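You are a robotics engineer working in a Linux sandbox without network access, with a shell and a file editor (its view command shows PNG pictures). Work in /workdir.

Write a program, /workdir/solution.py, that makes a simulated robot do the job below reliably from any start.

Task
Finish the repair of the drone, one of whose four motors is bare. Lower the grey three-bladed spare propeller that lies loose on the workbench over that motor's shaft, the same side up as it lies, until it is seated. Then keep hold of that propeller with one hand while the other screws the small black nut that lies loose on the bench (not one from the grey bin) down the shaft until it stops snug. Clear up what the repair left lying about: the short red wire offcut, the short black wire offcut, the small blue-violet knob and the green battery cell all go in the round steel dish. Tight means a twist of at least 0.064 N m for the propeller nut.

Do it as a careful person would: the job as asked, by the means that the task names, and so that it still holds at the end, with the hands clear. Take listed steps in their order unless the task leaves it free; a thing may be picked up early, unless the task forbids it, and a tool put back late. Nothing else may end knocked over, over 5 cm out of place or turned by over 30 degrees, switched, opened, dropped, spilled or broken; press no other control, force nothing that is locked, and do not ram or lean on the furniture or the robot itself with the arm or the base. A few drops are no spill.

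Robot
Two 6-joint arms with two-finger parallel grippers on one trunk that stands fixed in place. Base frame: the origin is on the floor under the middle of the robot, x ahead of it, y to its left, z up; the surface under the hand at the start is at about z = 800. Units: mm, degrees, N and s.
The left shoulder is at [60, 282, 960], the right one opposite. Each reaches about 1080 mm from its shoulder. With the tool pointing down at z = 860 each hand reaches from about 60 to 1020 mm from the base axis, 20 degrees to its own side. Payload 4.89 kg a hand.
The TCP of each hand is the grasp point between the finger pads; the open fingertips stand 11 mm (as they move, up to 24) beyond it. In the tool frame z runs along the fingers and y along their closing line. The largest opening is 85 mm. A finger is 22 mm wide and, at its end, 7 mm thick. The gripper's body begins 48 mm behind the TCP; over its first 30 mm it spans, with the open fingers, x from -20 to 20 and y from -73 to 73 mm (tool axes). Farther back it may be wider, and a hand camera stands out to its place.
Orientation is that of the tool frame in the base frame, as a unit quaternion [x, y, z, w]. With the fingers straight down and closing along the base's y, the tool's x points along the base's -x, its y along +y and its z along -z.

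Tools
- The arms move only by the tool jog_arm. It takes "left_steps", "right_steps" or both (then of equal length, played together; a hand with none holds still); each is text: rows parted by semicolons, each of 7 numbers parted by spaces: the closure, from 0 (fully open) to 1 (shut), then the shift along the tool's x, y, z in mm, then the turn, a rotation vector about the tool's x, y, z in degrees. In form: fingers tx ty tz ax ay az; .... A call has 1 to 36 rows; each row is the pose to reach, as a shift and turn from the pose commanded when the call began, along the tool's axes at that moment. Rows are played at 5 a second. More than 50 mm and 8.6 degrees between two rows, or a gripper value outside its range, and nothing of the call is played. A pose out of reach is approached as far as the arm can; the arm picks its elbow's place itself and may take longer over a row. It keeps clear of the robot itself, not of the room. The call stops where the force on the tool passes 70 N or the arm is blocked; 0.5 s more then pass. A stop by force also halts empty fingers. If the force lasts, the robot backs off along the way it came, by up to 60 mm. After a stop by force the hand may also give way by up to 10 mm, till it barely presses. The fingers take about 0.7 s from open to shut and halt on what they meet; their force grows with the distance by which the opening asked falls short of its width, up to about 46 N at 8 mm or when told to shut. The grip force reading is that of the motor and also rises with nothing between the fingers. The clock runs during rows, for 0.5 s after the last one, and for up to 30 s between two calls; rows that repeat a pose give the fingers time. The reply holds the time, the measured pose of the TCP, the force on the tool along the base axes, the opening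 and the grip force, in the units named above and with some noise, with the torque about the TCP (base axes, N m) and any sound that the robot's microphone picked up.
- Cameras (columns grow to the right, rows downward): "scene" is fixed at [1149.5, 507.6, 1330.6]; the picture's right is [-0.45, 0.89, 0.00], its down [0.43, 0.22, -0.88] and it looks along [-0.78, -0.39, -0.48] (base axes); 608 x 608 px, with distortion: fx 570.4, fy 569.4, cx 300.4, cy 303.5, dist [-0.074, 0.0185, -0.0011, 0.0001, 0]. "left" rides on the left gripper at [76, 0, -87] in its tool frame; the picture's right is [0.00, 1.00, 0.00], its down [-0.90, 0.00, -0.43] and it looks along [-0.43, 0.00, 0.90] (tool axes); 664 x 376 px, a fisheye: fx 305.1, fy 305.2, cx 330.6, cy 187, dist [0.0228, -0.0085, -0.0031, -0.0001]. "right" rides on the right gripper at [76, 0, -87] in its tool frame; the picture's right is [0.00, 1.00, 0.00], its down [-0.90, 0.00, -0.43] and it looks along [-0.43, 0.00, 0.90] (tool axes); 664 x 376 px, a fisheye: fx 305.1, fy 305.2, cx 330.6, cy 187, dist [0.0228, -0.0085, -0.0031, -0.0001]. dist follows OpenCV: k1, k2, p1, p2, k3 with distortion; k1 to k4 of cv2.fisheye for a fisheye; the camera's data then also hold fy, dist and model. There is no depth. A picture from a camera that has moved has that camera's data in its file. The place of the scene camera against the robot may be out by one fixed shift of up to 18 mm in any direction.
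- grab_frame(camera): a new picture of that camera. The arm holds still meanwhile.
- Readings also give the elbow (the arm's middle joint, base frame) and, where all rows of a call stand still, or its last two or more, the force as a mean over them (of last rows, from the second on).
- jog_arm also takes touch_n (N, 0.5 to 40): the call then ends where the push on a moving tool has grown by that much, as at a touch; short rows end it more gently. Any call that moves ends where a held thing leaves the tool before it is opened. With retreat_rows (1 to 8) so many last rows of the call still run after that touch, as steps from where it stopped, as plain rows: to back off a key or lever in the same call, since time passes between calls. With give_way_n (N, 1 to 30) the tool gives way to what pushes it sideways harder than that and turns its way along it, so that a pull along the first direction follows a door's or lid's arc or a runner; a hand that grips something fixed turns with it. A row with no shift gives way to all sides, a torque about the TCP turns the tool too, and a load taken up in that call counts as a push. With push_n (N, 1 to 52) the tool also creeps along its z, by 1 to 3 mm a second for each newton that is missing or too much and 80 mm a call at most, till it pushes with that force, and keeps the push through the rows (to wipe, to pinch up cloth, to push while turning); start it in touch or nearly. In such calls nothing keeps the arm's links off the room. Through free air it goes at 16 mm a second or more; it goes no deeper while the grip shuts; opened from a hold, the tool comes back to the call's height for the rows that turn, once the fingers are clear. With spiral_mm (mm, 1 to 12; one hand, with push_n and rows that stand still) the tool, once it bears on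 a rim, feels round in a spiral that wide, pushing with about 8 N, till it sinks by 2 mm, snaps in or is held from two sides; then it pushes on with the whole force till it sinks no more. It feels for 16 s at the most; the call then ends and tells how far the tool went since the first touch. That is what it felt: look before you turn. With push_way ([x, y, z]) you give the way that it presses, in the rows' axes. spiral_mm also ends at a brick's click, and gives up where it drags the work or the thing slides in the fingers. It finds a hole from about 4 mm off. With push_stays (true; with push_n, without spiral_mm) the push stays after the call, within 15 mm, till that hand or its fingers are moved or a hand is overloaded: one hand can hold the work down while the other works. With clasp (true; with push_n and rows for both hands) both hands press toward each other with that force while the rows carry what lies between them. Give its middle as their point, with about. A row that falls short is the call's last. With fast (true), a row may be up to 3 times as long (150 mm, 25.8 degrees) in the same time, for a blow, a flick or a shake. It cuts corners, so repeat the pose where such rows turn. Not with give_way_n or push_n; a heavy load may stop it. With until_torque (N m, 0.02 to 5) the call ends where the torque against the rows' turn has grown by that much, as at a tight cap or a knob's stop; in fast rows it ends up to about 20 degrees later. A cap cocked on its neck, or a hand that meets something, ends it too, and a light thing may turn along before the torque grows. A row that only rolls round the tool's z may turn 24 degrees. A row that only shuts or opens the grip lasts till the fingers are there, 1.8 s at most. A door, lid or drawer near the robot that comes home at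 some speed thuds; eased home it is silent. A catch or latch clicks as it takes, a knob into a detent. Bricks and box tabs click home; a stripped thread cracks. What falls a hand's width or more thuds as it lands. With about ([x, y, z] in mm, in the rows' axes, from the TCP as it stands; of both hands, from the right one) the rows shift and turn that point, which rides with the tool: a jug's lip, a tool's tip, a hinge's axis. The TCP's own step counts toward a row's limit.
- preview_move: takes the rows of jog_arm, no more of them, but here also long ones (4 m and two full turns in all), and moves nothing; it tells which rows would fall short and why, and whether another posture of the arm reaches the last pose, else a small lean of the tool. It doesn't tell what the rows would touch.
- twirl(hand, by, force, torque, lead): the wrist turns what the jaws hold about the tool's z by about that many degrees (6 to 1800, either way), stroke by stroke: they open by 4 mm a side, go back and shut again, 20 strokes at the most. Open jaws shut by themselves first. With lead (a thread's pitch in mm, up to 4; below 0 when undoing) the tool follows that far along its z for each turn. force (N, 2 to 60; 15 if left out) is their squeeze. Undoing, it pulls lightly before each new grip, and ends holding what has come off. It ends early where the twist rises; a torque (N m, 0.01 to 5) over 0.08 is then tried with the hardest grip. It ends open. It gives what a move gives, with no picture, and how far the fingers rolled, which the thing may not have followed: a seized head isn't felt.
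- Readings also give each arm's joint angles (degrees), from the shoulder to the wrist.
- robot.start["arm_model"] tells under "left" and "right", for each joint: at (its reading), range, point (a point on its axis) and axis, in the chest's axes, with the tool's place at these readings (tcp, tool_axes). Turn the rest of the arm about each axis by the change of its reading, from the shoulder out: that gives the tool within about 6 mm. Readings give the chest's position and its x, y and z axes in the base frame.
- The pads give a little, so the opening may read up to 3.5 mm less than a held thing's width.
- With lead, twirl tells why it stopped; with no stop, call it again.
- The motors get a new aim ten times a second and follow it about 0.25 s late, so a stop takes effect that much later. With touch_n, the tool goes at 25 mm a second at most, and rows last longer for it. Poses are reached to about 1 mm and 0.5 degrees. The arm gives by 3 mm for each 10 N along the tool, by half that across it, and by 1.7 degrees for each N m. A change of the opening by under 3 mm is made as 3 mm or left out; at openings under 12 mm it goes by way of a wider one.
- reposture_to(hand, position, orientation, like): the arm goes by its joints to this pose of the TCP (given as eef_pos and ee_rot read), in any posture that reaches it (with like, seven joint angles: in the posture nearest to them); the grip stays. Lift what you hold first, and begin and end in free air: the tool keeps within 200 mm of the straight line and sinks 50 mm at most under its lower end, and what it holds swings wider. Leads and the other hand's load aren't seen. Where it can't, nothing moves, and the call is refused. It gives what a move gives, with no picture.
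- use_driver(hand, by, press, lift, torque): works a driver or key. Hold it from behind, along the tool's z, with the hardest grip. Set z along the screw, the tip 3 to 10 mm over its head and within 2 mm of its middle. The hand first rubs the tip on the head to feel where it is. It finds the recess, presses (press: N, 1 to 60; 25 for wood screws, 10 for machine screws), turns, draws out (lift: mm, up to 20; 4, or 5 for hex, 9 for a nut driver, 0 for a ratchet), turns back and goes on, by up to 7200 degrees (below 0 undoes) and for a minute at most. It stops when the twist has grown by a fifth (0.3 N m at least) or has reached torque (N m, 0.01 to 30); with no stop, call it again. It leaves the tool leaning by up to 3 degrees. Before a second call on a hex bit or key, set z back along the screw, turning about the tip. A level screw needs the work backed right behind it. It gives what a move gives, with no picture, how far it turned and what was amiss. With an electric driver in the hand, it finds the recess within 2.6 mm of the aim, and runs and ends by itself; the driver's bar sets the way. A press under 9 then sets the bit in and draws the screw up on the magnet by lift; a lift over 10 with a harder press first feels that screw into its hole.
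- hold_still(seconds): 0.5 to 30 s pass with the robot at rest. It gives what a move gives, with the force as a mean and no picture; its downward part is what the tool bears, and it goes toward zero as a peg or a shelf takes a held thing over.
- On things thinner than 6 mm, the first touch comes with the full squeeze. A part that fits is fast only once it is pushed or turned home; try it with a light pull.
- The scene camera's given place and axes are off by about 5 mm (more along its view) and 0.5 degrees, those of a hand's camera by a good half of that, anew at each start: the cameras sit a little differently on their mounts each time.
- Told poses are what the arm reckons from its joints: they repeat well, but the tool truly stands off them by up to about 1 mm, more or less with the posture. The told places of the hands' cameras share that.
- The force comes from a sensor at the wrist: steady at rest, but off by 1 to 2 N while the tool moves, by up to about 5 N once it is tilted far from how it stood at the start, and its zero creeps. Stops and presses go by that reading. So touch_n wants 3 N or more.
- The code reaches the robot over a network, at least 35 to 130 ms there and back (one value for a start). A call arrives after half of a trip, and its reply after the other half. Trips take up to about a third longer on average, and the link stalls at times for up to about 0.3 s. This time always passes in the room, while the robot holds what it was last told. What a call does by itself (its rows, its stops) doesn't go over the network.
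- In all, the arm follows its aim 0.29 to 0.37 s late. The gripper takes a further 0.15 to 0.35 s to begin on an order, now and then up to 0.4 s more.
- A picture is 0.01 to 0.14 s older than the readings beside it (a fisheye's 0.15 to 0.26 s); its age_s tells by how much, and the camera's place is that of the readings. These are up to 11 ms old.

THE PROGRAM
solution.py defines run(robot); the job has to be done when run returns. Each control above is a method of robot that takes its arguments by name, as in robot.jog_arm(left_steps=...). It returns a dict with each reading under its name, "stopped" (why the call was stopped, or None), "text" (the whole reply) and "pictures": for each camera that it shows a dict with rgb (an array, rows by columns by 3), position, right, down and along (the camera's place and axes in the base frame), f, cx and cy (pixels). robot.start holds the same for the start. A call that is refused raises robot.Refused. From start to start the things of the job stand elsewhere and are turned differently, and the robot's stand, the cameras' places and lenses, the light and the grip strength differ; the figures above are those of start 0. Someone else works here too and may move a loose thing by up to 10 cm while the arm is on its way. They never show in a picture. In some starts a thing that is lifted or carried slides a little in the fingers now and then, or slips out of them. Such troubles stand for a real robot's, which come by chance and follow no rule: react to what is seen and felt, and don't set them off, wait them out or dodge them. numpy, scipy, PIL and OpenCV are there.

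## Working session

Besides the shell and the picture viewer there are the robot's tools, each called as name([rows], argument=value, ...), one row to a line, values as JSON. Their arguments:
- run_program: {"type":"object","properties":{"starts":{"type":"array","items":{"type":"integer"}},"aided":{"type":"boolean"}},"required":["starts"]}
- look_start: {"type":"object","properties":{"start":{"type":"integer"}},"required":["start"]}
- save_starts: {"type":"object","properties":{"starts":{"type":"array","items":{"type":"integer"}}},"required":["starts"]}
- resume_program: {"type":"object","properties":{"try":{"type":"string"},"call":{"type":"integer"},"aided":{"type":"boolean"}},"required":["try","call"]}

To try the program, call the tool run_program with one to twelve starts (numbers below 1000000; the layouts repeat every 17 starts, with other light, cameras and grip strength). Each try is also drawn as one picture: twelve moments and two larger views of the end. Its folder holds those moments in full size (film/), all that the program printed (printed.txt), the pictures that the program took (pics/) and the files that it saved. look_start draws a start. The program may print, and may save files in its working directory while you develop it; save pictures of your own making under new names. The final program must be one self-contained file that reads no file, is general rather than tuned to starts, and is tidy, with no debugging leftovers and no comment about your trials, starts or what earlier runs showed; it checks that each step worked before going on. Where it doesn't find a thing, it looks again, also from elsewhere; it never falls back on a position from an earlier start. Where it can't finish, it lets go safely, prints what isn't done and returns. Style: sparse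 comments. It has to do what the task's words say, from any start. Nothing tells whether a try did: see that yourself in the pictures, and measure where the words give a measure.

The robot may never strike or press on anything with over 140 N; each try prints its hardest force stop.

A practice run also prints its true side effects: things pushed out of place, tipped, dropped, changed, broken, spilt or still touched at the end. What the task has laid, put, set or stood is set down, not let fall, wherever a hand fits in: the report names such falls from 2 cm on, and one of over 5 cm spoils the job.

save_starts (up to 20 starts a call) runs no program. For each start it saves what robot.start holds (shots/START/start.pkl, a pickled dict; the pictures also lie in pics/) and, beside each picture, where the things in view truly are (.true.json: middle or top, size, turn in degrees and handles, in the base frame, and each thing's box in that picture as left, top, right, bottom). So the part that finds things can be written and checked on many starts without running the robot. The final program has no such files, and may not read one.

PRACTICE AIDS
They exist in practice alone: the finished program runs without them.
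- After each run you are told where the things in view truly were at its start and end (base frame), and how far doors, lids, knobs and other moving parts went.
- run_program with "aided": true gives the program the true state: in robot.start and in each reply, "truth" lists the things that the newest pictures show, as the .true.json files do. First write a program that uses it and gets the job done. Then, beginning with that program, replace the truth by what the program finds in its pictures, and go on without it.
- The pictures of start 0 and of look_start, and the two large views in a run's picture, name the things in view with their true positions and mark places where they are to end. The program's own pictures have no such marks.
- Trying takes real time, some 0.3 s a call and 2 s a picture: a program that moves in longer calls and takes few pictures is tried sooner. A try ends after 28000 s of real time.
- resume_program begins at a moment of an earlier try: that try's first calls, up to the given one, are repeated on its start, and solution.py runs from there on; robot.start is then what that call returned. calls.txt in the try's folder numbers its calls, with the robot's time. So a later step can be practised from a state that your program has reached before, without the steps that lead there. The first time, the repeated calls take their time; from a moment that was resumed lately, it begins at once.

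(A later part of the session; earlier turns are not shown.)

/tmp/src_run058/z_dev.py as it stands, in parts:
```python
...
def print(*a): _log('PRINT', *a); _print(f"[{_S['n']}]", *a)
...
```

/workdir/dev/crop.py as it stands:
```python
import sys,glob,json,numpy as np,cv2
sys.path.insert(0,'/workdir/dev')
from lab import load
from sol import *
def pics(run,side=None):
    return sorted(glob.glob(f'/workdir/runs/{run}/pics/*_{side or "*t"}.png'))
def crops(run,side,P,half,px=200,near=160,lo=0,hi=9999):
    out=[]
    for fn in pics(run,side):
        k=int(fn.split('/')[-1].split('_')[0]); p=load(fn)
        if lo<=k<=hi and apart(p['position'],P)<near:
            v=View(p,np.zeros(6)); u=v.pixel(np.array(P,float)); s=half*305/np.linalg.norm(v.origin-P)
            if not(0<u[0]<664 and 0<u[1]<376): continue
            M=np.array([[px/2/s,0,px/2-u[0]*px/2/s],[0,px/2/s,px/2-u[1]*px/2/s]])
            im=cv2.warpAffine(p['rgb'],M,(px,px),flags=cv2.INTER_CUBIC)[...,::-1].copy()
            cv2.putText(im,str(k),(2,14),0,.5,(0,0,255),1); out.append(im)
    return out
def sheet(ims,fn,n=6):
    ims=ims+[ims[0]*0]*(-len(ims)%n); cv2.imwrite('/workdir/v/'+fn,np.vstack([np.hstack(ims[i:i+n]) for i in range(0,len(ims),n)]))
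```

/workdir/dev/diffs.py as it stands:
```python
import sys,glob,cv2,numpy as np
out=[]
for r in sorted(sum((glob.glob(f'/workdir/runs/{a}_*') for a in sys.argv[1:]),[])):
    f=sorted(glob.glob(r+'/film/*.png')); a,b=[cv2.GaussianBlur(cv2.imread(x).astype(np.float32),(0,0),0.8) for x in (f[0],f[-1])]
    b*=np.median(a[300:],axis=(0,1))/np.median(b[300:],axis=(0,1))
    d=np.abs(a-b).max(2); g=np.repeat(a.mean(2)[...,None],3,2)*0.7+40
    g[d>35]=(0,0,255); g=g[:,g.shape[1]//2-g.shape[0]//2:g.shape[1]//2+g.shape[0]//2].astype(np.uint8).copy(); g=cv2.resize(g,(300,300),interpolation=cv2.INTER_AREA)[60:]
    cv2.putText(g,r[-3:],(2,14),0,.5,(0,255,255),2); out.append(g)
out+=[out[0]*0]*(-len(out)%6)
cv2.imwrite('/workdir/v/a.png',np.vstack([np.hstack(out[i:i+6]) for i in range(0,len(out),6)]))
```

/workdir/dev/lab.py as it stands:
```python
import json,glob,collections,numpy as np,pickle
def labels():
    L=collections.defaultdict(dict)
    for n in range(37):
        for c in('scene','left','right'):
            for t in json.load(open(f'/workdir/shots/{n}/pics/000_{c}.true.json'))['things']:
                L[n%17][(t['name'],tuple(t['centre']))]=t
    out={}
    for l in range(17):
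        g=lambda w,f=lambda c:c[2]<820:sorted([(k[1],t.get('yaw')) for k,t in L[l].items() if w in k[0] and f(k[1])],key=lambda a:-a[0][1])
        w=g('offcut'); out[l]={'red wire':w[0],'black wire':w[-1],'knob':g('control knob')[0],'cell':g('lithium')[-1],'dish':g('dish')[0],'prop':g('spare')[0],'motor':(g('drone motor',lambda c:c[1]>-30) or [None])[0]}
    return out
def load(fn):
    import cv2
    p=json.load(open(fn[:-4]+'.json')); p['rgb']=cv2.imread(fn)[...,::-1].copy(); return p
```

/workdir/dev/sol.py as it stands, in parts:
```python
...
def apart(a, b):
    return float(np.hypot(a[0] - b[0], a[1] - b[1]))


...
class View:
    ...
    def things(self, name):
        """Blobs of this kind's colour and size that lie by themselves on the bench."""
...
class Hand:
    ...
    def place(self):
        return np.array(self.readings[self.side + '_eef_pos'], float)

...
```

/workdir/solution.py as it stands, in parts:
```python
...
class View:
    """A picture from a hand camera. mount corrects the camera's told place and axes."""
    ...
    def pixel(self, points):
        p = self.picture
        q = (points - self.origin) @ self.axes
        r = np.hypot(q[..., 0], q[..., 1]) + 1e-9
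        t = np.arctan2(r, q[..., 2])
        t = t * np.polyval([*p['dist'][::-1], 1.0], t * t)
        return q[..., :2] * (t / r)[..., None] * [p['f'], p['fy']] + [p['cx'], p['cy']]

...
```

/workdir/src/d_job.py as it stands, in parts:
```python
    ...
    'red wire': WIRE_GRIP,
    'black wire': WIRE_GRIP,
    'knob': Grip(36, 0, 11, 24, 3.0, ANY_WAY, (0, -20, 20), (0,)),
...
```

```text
truly, at the start (base frame, mm): drone motor middle [752.0, 27.0, 859.0], turned to 0.0 degrees (shut 0.0, open 360.0); clockwise spare propeller middle [482.0, 403.0, 805.0], turned 145.0 degrees; lithium cell middle [412.0, -44.0, 809.0], turned -48.0 degrees; steel parts dish middle [496.0, -175.0, 815.0], turned -172.0 degrees; control knob middle [495.0, -71.0, 810.0], turned -171.0 degrees; wire offcut middle [536.0, 64.0, 802.0], turned -89.0 degrees; wire offcut middle [568.0, -59.0, 802.0], turned -43.0 degrees; thumb stick middle [675.0, -350.0, 851.0], turned to -0.0 degrees (shut -25.0, open 25.0); joystick module middle [662.0, -344.0, 851.0], turned 67.0 degrees; deep kit box catch middle [635.0, -304.0, 854.0], turned to 90.0 degrees (shut 0.0, open 90.0); buzzer middle [705.0, -336.0, 846.0], turned 170.0 degrees; relay middle [705.0, -378.0, 846.0], turned 170.0 degrees; servo plug middle [616.0, -388.0, 857.0], turned 167.0 degrees; servo horn middle [687.0, -441.0, 866.0], turned to -0.0 degrees (shut -90.0, open 90.0); membrane keypad middle [737.0, -385.0, 848.0], turned 170.0 degrees; servo lead middle [663.0, -436.0, 863.0]
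truly, at the end (base frame, mm): drone motor middle [751.0, 27.0, 859.0], turned to 210.7 degrees (shut 0.0, open 360.0); clockwise spare propeller middle [743.0, 13.0, 873.0], turned -55.0 degrees; lithium cell middle [502.0, -174.0, 823.0], turned -180.0 degrees; steel parts dish middle [496.0, -175.0, 815.0], turned -172.0 degrees; control knob middle [467.0, -177.0, 824.0], turned 122.0 degrees; wire offcut middle [492.0, -149.0, 816.0], turned 79.0 degrees; wire offcut middle [490.0, -199.0, 816.0], turned 101.0 degrees; deep kit box catch middle [601.0, -385.0, 854.0], turned to 90.0 degrees (shut 0.0, open 90.0); servo plug middle [616.0, -388.0, 857.0], turned 167.0 degrees; servo lead middle [663.0, -436.0, 863.0]; plastic cell tub middle [585.0, 575.0, 818.0], turned -176.0 degrees; supply power button middle [540.0, -646.0, 829.0], slid to -0.0 (shut 0.0, open 3.0); voltage knob middle [483.0, -728.0, 884.0], turned to 0.0 degrees (shut 0.0, open 270.0); throttle stick middle [676.0, 406.0, 858.0], turned to -28.0 degrees (shut -28.0, open 28.0); deep kit box catch middle [635.0, -304.0, 854.0], turned to 90.0 degrees (shut 0.0, open 90.0); servo horn middle [687.0, -441.0, 866.0], turned to -0.0 degrees (shut -90.0, open 90.0)
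truly, parts that move: drone motor turns from 0 (shut) to 360 (open) degrees: 0 at the start, 0 to 211.7 on the way, 210.7 at the end; thumb stick turns from -25 (shut) to 25 (open) degrees: -0 at the start, -0 to -0 on the way, -0 at the end; deep kit box catch turns from 0 (shut) to 90 (open) degrees: 90 at the start, 90 to 90 on the way, 90 at the end; servo horn turns from -90 (shut) to 90 (open) degrees: -0 at the start, -0 to -0 on the way, -0 at the end; deep kit box catch turns from 0 (shut) to 90 (open) degrees: 90 at the start, 90 to 90 on the way, 90 at the end; supply power button slides from 0 (shut) to 3 (open) mm: -0 at the start, -0 to -0 on the way, -0 at the end; voltage knob turns from 0 (shut) to 270 (open) degrees: 0 at the start, 0 to 0 on the way, 0 at the end; pitch stick turns from -28 (shut) to 28 (open) degrees: 0 at the start, 0 to 0 on the way, 0 at the end
The nut is down after 6.1 turns; the twist at the wrist rose to the torque asked for (0.12 N m).

start 534: the program ran to its end; ended at 597 s after 271 calls; force stops 0; side effects: none; picture: runs/058_start534/film.png
truly, at the start (base frame, mm): drone motor middle [802.0, 27.0, 859.0], turned to 0.0 degrees (shut 0.0, open 360.0); clockwise spare propeller middle [522.0, 399.0, 805.0], turned 60.0 degrees; lithium cell middle [417.0, -82.0, 809.0], turned -99.0 degrees; steel parts dish middle [519.0, -254.0, 815.0], turned 23.0 degrees; control knob middle [553.0, -43.0, 810.0], turned -17.0 degrees; wire offcut middle [582.0, 64.0, 802.0], turned 123.0 degrees; wire offcut middle [691.0, -144.0, 802.0], turned -19.0 degrees; masking tape middle [540.0, 170.0, 812.0], turned 180.0 degrees; glass fuse middle [646.0, 250.0, 802.0], turned -90.0 degrees; pitch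 stick middle [738.0, 314.0, 861.0], turned to 0.0 degrees (shut -28.0, open 28.0); propeller nut middle [620.0, 0.0, 803.0], turned 180.0 degrees; radio power switch middle [734.0, 364.0, 846.0], slid to -0.0 (shut 0.0, open 8.0); test probe middle [766.0, 171.0, 805.0], turned 174.0 degrees; test probe middle [756.0, 115.0, 805.0], turned 177.0 degrees; radio transmitter middle [740.0, 360.0, 821.0], turned -90.0 degrees; throttle stick middle [726.0, 406.0, 858.0], turned to -28.0 degrees (shut -28.0, open 28.0)
truly, at the end (base frame, mm): drone motor middle [800.0, 27.0, 859.0], turned to -29.2 degrees (shut 0.0, open 360.0); clockwise spare propeller middle [793.0, 42.0, 873.0], turned -177.0 degrees; lithium cell middle [504.0, -241.0, 825.0], turned -165.0 degrees; steel parts dish middle [519.0, -254.0, 815.0], turned 23.0 degrees; control knob middle [488.0, -263.0, 824.0], turned -45.0 degrees; wire offcut middle [510.0, -227.0, 816.0], turned -78.0 degrees; wire offcut middle [511.0, -278.0, 816.0], turned 84.0 degrees; deep kit box catch middle [651.0, -385.0, 854.0], turned to 90.0 degrees (shut 0.0, open 90.0); servo plug middle [666.0, -388.0, 857.0], turned 167.0 degrees; voltage knob middle [533.0, -728.0, 884.0], turned to 0.0 degrees (shut 0.0, open 270.0); marker pen middle [380.0, -710.0, 809.0], turned -100.0 degrees; plastic cell tub middle [635.0, 575.0, 818.0], turned -176.0 degrees; output button middle [571.0, -679.0, 829.0], slid to -0.0 (shut 0.0, open 3.0); servo lead middle [713.0, -436.0, 863.0]; nut driver middle [480.0, 681.0, 812.0], turned -90.0 degrees; deep kit box catch middle [685.0, -304.0, 854.0], turned to 90.0 degrees (shut 0.0, open 90.0)
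truly, parts that move: drone motor turns from 0 (shut) to 360 (open) degrees: 0 at the start, -29.2 to 0 on the way, -29.2 at the end; pitch stick turns from -28 (shut) to 28 (open) degrees: 0 at the start, 0 to 0 on the way, 0 at the end; radio power switch slides from 0 (shut) to 8 (open) mm: -0 at the start, -0 to -0 on the way, -0 at the end; throttle stick turns from -28 (shut) to 28 (open) degrees: -28 at the start, -28 to -28 on the way, -28 at the end; deep kit box catch turns from 0 (shut) to 90 (open) degrees: 90 at the start, 90 to 90 on the way, 90 at the end; voltage knob turns from 0 (shut) to 270 (open) degrees: 0 at the start, 0 to 0 on the way, 0 at the end; supply power button slides from 0 (shut) to 3 (open) mm: -0 at the start, -0 to -0 on the way, -0 at the end; output button slides from 0 (shut) to 3 (open) mm: -0 at the start, -0 to -0 on the way, -0 at the end
The nut is down after 6.0 turns; the twist at the wrist rose to the torque asked for (0.12 N m).
put the cell in the dish: it slipped out of the fingers

start 535: the program ran to its end; ended at 612 s after 291 calls; force stops 0; side effects: none; picture: runs/058_start535/film.png
truly, at the start (base frame, mm): drone motor middle [752.0, 77.0, 859.0], turned to 0.0 degrees (shut 0.0, open 360.0); clockwise spare propeller middle [446.0, 407.0, 805.0], turned 25.0 degrees; lithium cell middle [358.0, -2.0, 809.0], turned -62.0 degrees; steel parts dish middle [447.0, -132.0, 815.0], turned -35.0 degrees; control knob middle [552.0, 20.0, 810.0], turned -145.0 degrees; wire offcut middle [437.0, 127.0, 802.0], turned 154.0 degrees; wire offcut middle [635.0, -7.0, 802.0], turned 48.0 degrees; pitch stick middle [688.0, 364.0, 861.0], turned to 0.0 degrees (shut -28.0, open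 28.0); propeller nut middle [701.0, -110.0, 879.0], turned 180.0 degrees; anticlockwise propeller middle [692.0, -97.0, 873.0], turned 180.0 degrees; radio power switch middle [684.0, 414.0, 846.0], slid to -0.0 (shut 0.0, open 8.0); drone motor middle [701.0, -110.0, 859.0], turned to -0.0 degrees (shut 0.0, open 360.0); throttle stick middle [676.0, 456.0, 858.0], turned to -28.0 degrees (shut -28.0, open 28.0); deep kit box catch middle [635.0, -254.0, 854.0], turned to 90.0 degrees (shut 0.0, open 90.0); radio transmitter middle [690.0, 410.0, 821.0], turned -90.0 degrees; glass fuse middle [596.0, 300.0, 802.0], turned -90.0 degrees
truly, at the end (base frame, mm): drone motor middle [751.0, 77.0, 859.0], turned to -1.2 degrees (shut 0.0, open 360.0); clockwise spare propeller middle [767.0, 78.0, 873.0], turned 72.0 degrees; lithium cell middle [449.0, -137.0, 823.0], turned 180.0 degrees; steel parts dish middle [447.0, -132.0, 815.0], turned -35.0 degrees; control knob middle [416.0, -132.0, 824.0], turned -176.0 degrees; wire offcut middle [441.0, -103.0, 816.0], turned 79.0 degrees; wire offcut middle [437.0, -153.0, 816.0], turned -101.0 degrees; voltage knob middle [483.0, -678.0, 884.0], turned to 0.0 degrees (shut 0.0, open 270.0); supply power button middle [540.0, -596.0, 829.0], slid to -0.0 (shut 0.0, open 3.0); deep kit box catch middle [601.0, -335.0, 854.0], turned to 90.0 degrees (shut 0.0, open 90.0); output button middle [521.0, -629.0, 829.0], slid to -0.0 (shut 0.0, open 3.0); servo plug middle [616.0, -338.0, 857.0], turned 167.0 degrees; servo lead middle [663.0, -386.0, 863.0]; marker pen middle [330.0, -660.0, 809.0], turned -100.0 degrees; bench power supply middle [561.0, -670.0, 864.0], turned -120.0 degrees; throttle stick middle [676.0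, 456.0, 858.0], turned to -28.0 degrees (shut -28.0, open 28.0)
truly, parts that move: drone motor turns from 0 (shut) to 360 (open) degrees: 0 at the start, 0 to 0 on the way, 0 at the end; pitch stick turns from -28 (shut) to 28 (open) degrees: 0 at the start, 0 to 0 on the way, 0 at the end; radio power switch slides from 0 (shut) to 8 (open) mm: -0 at the start, -0 to -0 on the way, -0 at the end; drone motor turns from 0 (shut) to 360 (open) degrees: -0 at the start, -0 to -0 on the way, 0 at the end; throttle stick turns from -28 (shut) to 28 (open) degrees: -28 at the start, -28 to -28 on the way, -28 at the end; deep kit box catch turns from 0 (shut) to 90 (open) degrees: 90 at the start, 90 to 90 on the way, 90 at the end; drone motor turns from 0 (shut) to 360 (open) degrees: 0 at the start, -2.5 to 0 on the way, -1.2 at the end; arming switch turns from 0 (shut) to 40 (open) degrees: -0 at the start, -0 to -0 on the way, -0 at the end
The nut is down after 6.0 turns; the twist at the wrist rose to the torque asked for (0.12 N m).
```

```bash
cd /workdir && cmp solution.py runs/058_start524/solution.py && echo "solution.py is the one that ran" && grep -n "open(\|truth\|pickle\|imwrite" solution.py | grep -v "hand.open\|self.open\|def open" ; grep -l "NOT DONE" runs/058_*/printed.txt; python3 - <<'E'
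import sys; sys.path.insert(0,'/workdir/dev')
from crop import *
M={524:(700,-23),525:(701,28),526:(750,76),527:(752,78),528:(800,76),529:(750,26),530:(750,-23),531:(703,-23),532:(701,76),533:(751,27),534:(800,27),535:(751,77)}
Dh={524:(403,-358),525:(447,-347),526:(444,-211),527:(481,-291),528:(538,-263),529:(479,-269),530:(478,-317),531:(381,-343),532:(382,-226),533:(496,-175),534:(519,-254),535:(447,-132)}
rows=[]
for s in M:
    run=f'058_start{s}'; fs=pics(run,'right')
    lastleft=int(pics(run,'left')[-1].split('/')[-1][:3])
    P=np.array([*M[s],879.]); best=None
    for fn in fs:
        k=int(fn.split('/')[-1][:3])
        if k<=lastleft: continue
        p=load(fn); v=View(p,np.zeros(6)); u=v.pixel(P); d=np.linalg.norm(v.origin-P)
        if 40<u[0]<624 and 25<u[1]<(215 if 110<u[0]<560 else 300) and (best is None or d<best[0]): best=(d,k)
    a=crops(run,'right',P,28,200,999,best[1],best[1])[0] if best else np.zeros((200,200,3),np.uint8)
    k=int(fs[-1].split('/')[-1][:3]); b=crops(run,'right',np.array([*Dh[s],815.]),75,200,999,k,k)[0]
    im=np.hstack([a,b]); cv2.putText(im,str(s),(2,192),0,.6,(0,200,255),2); rows.append(im)
sheet(rows,'a.png',4)
E
```

```text
solution.py is the one that ran
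```

View /workdir/v/a.png

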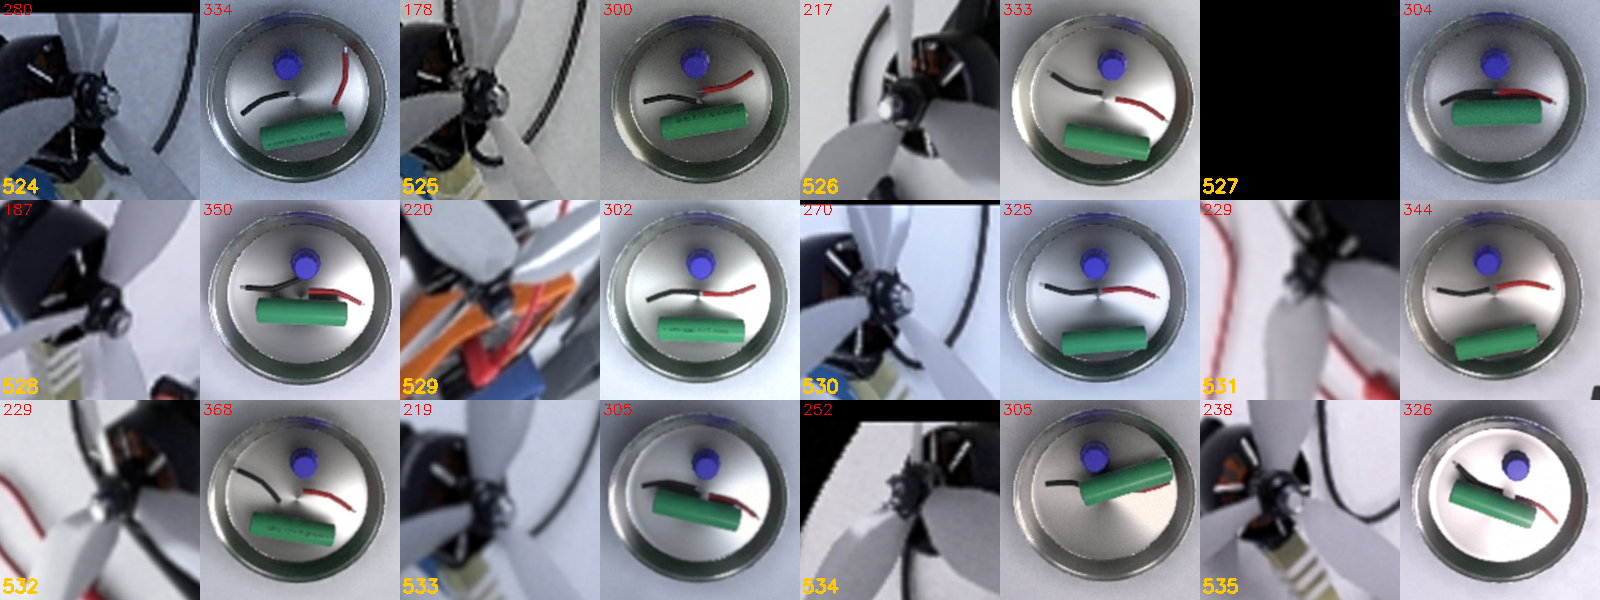

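```bash
cd /workdir && python3 dev/diffs.py 058 && python3 - <<'E'
import sys; sys.path.insert(0,'/workdir/dev')
from crop import *
out=[]
for s,m in ((527,(752,78)),(529,(750,26))):
    run=f'058_start{s}'; lastleft=int(pics(run,'left')[-1].split('/')[-1][:3])
    c=crops(run,'right',np.array([*m,879.]),30,200,520,lastleft)
    c=c[::max(1,len(c)//8)][:8]
    for im in c: cv2.putText(im,str(s),(2,192),0,.6,(0,200,255),2)
    out+=c+[np.zeros((200,200,3),np.uint8)]*(8-len(c))
sheet(out,'b.png',8)
for s,names in ((526,['cell']),(528,['black wire','knob']),(531,['knob'])):
    for name in names:
        seen=[]
        for fn in pics(f'058_start{s}','right'):
            v=View(load(fn),np.zeros(6))
            for t in v.things(name)[:1]:
                if not seen or apart(t.place,seen[-1][1])>6: seen.append((fn.split('/')[-1][:3],t.place[:2].round()))
        print(s,name,[(k,p.tolist()) for k,p in seen])
E
```

```text
526 cell [('000', [409.0, -85.0]), ('189', [412.0, -91.0]), ('210', [410.0, -82.0]), ('285', [412.0, -91.0]), ('290', [408.0, -83.0]), ('300', [495.0, -77.0]), ('303', [488.0, -80.0]), ('311', [495.0, -78.0])]
528 black wire [('000', [705.0, -143.0]), ('236', [697.0, -142.0]), ('322', [505.0, -265.0])]
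528 knob [('000', [600.0, -67.0]), ('183', [597.0, -73.0]), ('212', [598.0, -66.0]), ('290', [545.0, -103.0])]
531 knob [('000', [417.0, -193.0]), ('188', [418.0, -184.0]), ('195', [425.0, -182.0]), ('222', [415.0, -193.0]), ('229', [427.0, -187.0]), ('233', [418.0, -181.0]), ('238', [424.0, -192.0]), ('256', [415.0, -193.0]), ('262', [425.0, -187.0]), ('267', [416.0, -181.0]), ('275', [476.0, -173.0]), ('278', [486.0, -167.0]), ('282', [477.0, -162.0]), ('286', [477.0, -172.0]), ('332', [353.0, -339.0])]
```

View /workdir/v/b.png

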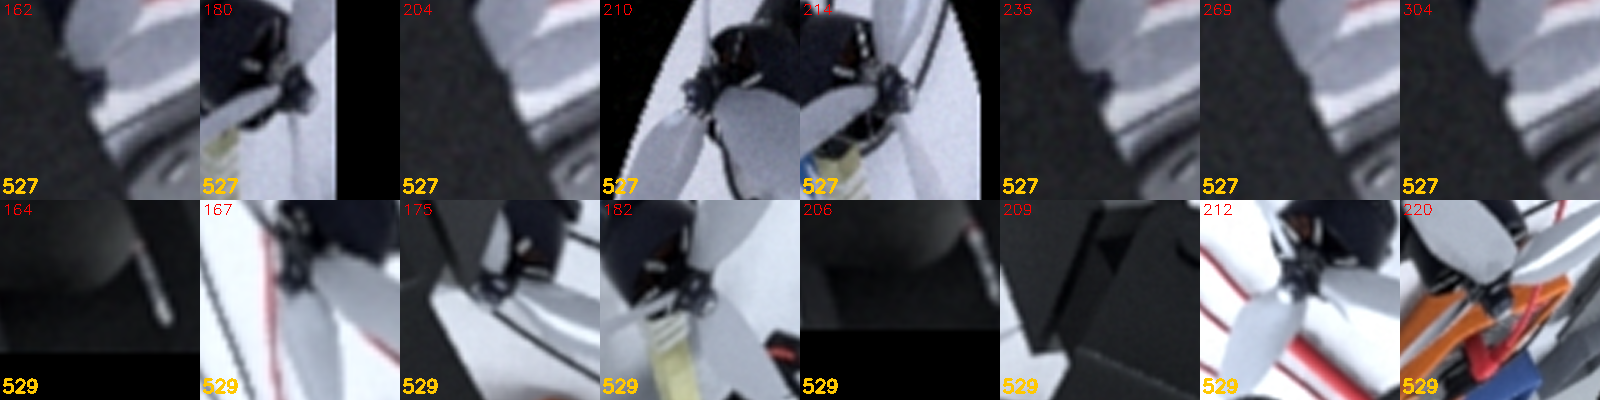

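View /workdir/v/a.png

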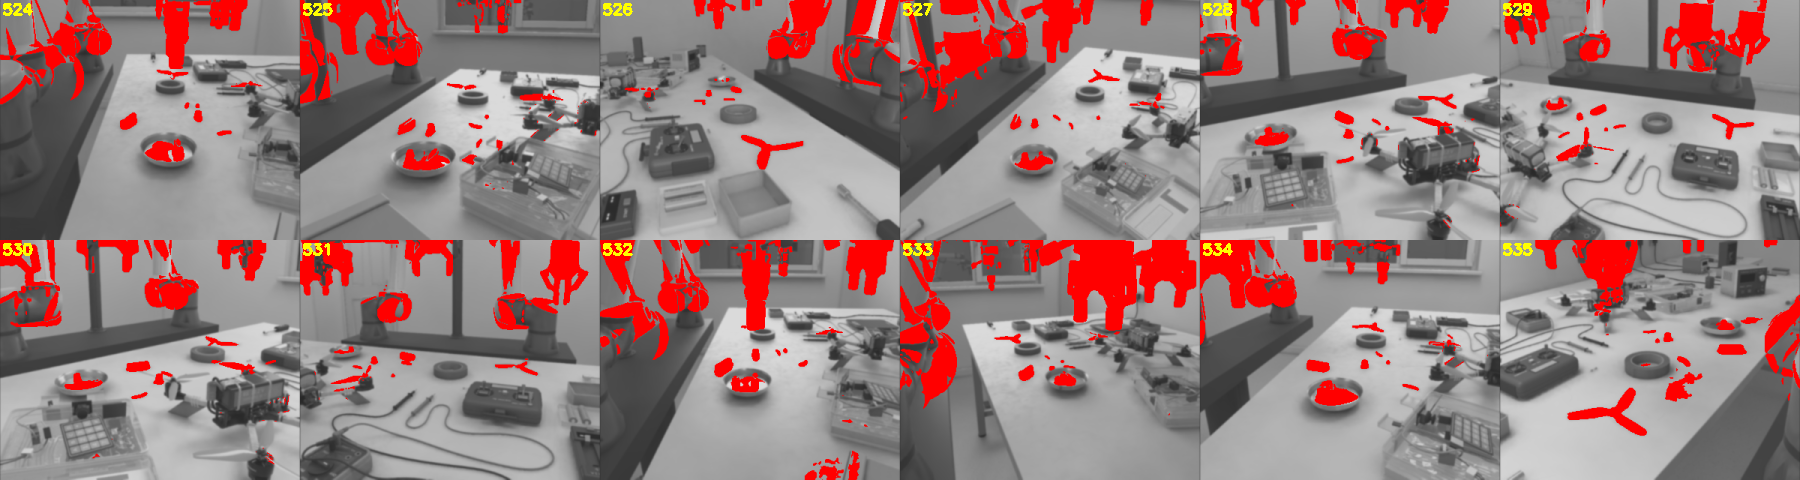

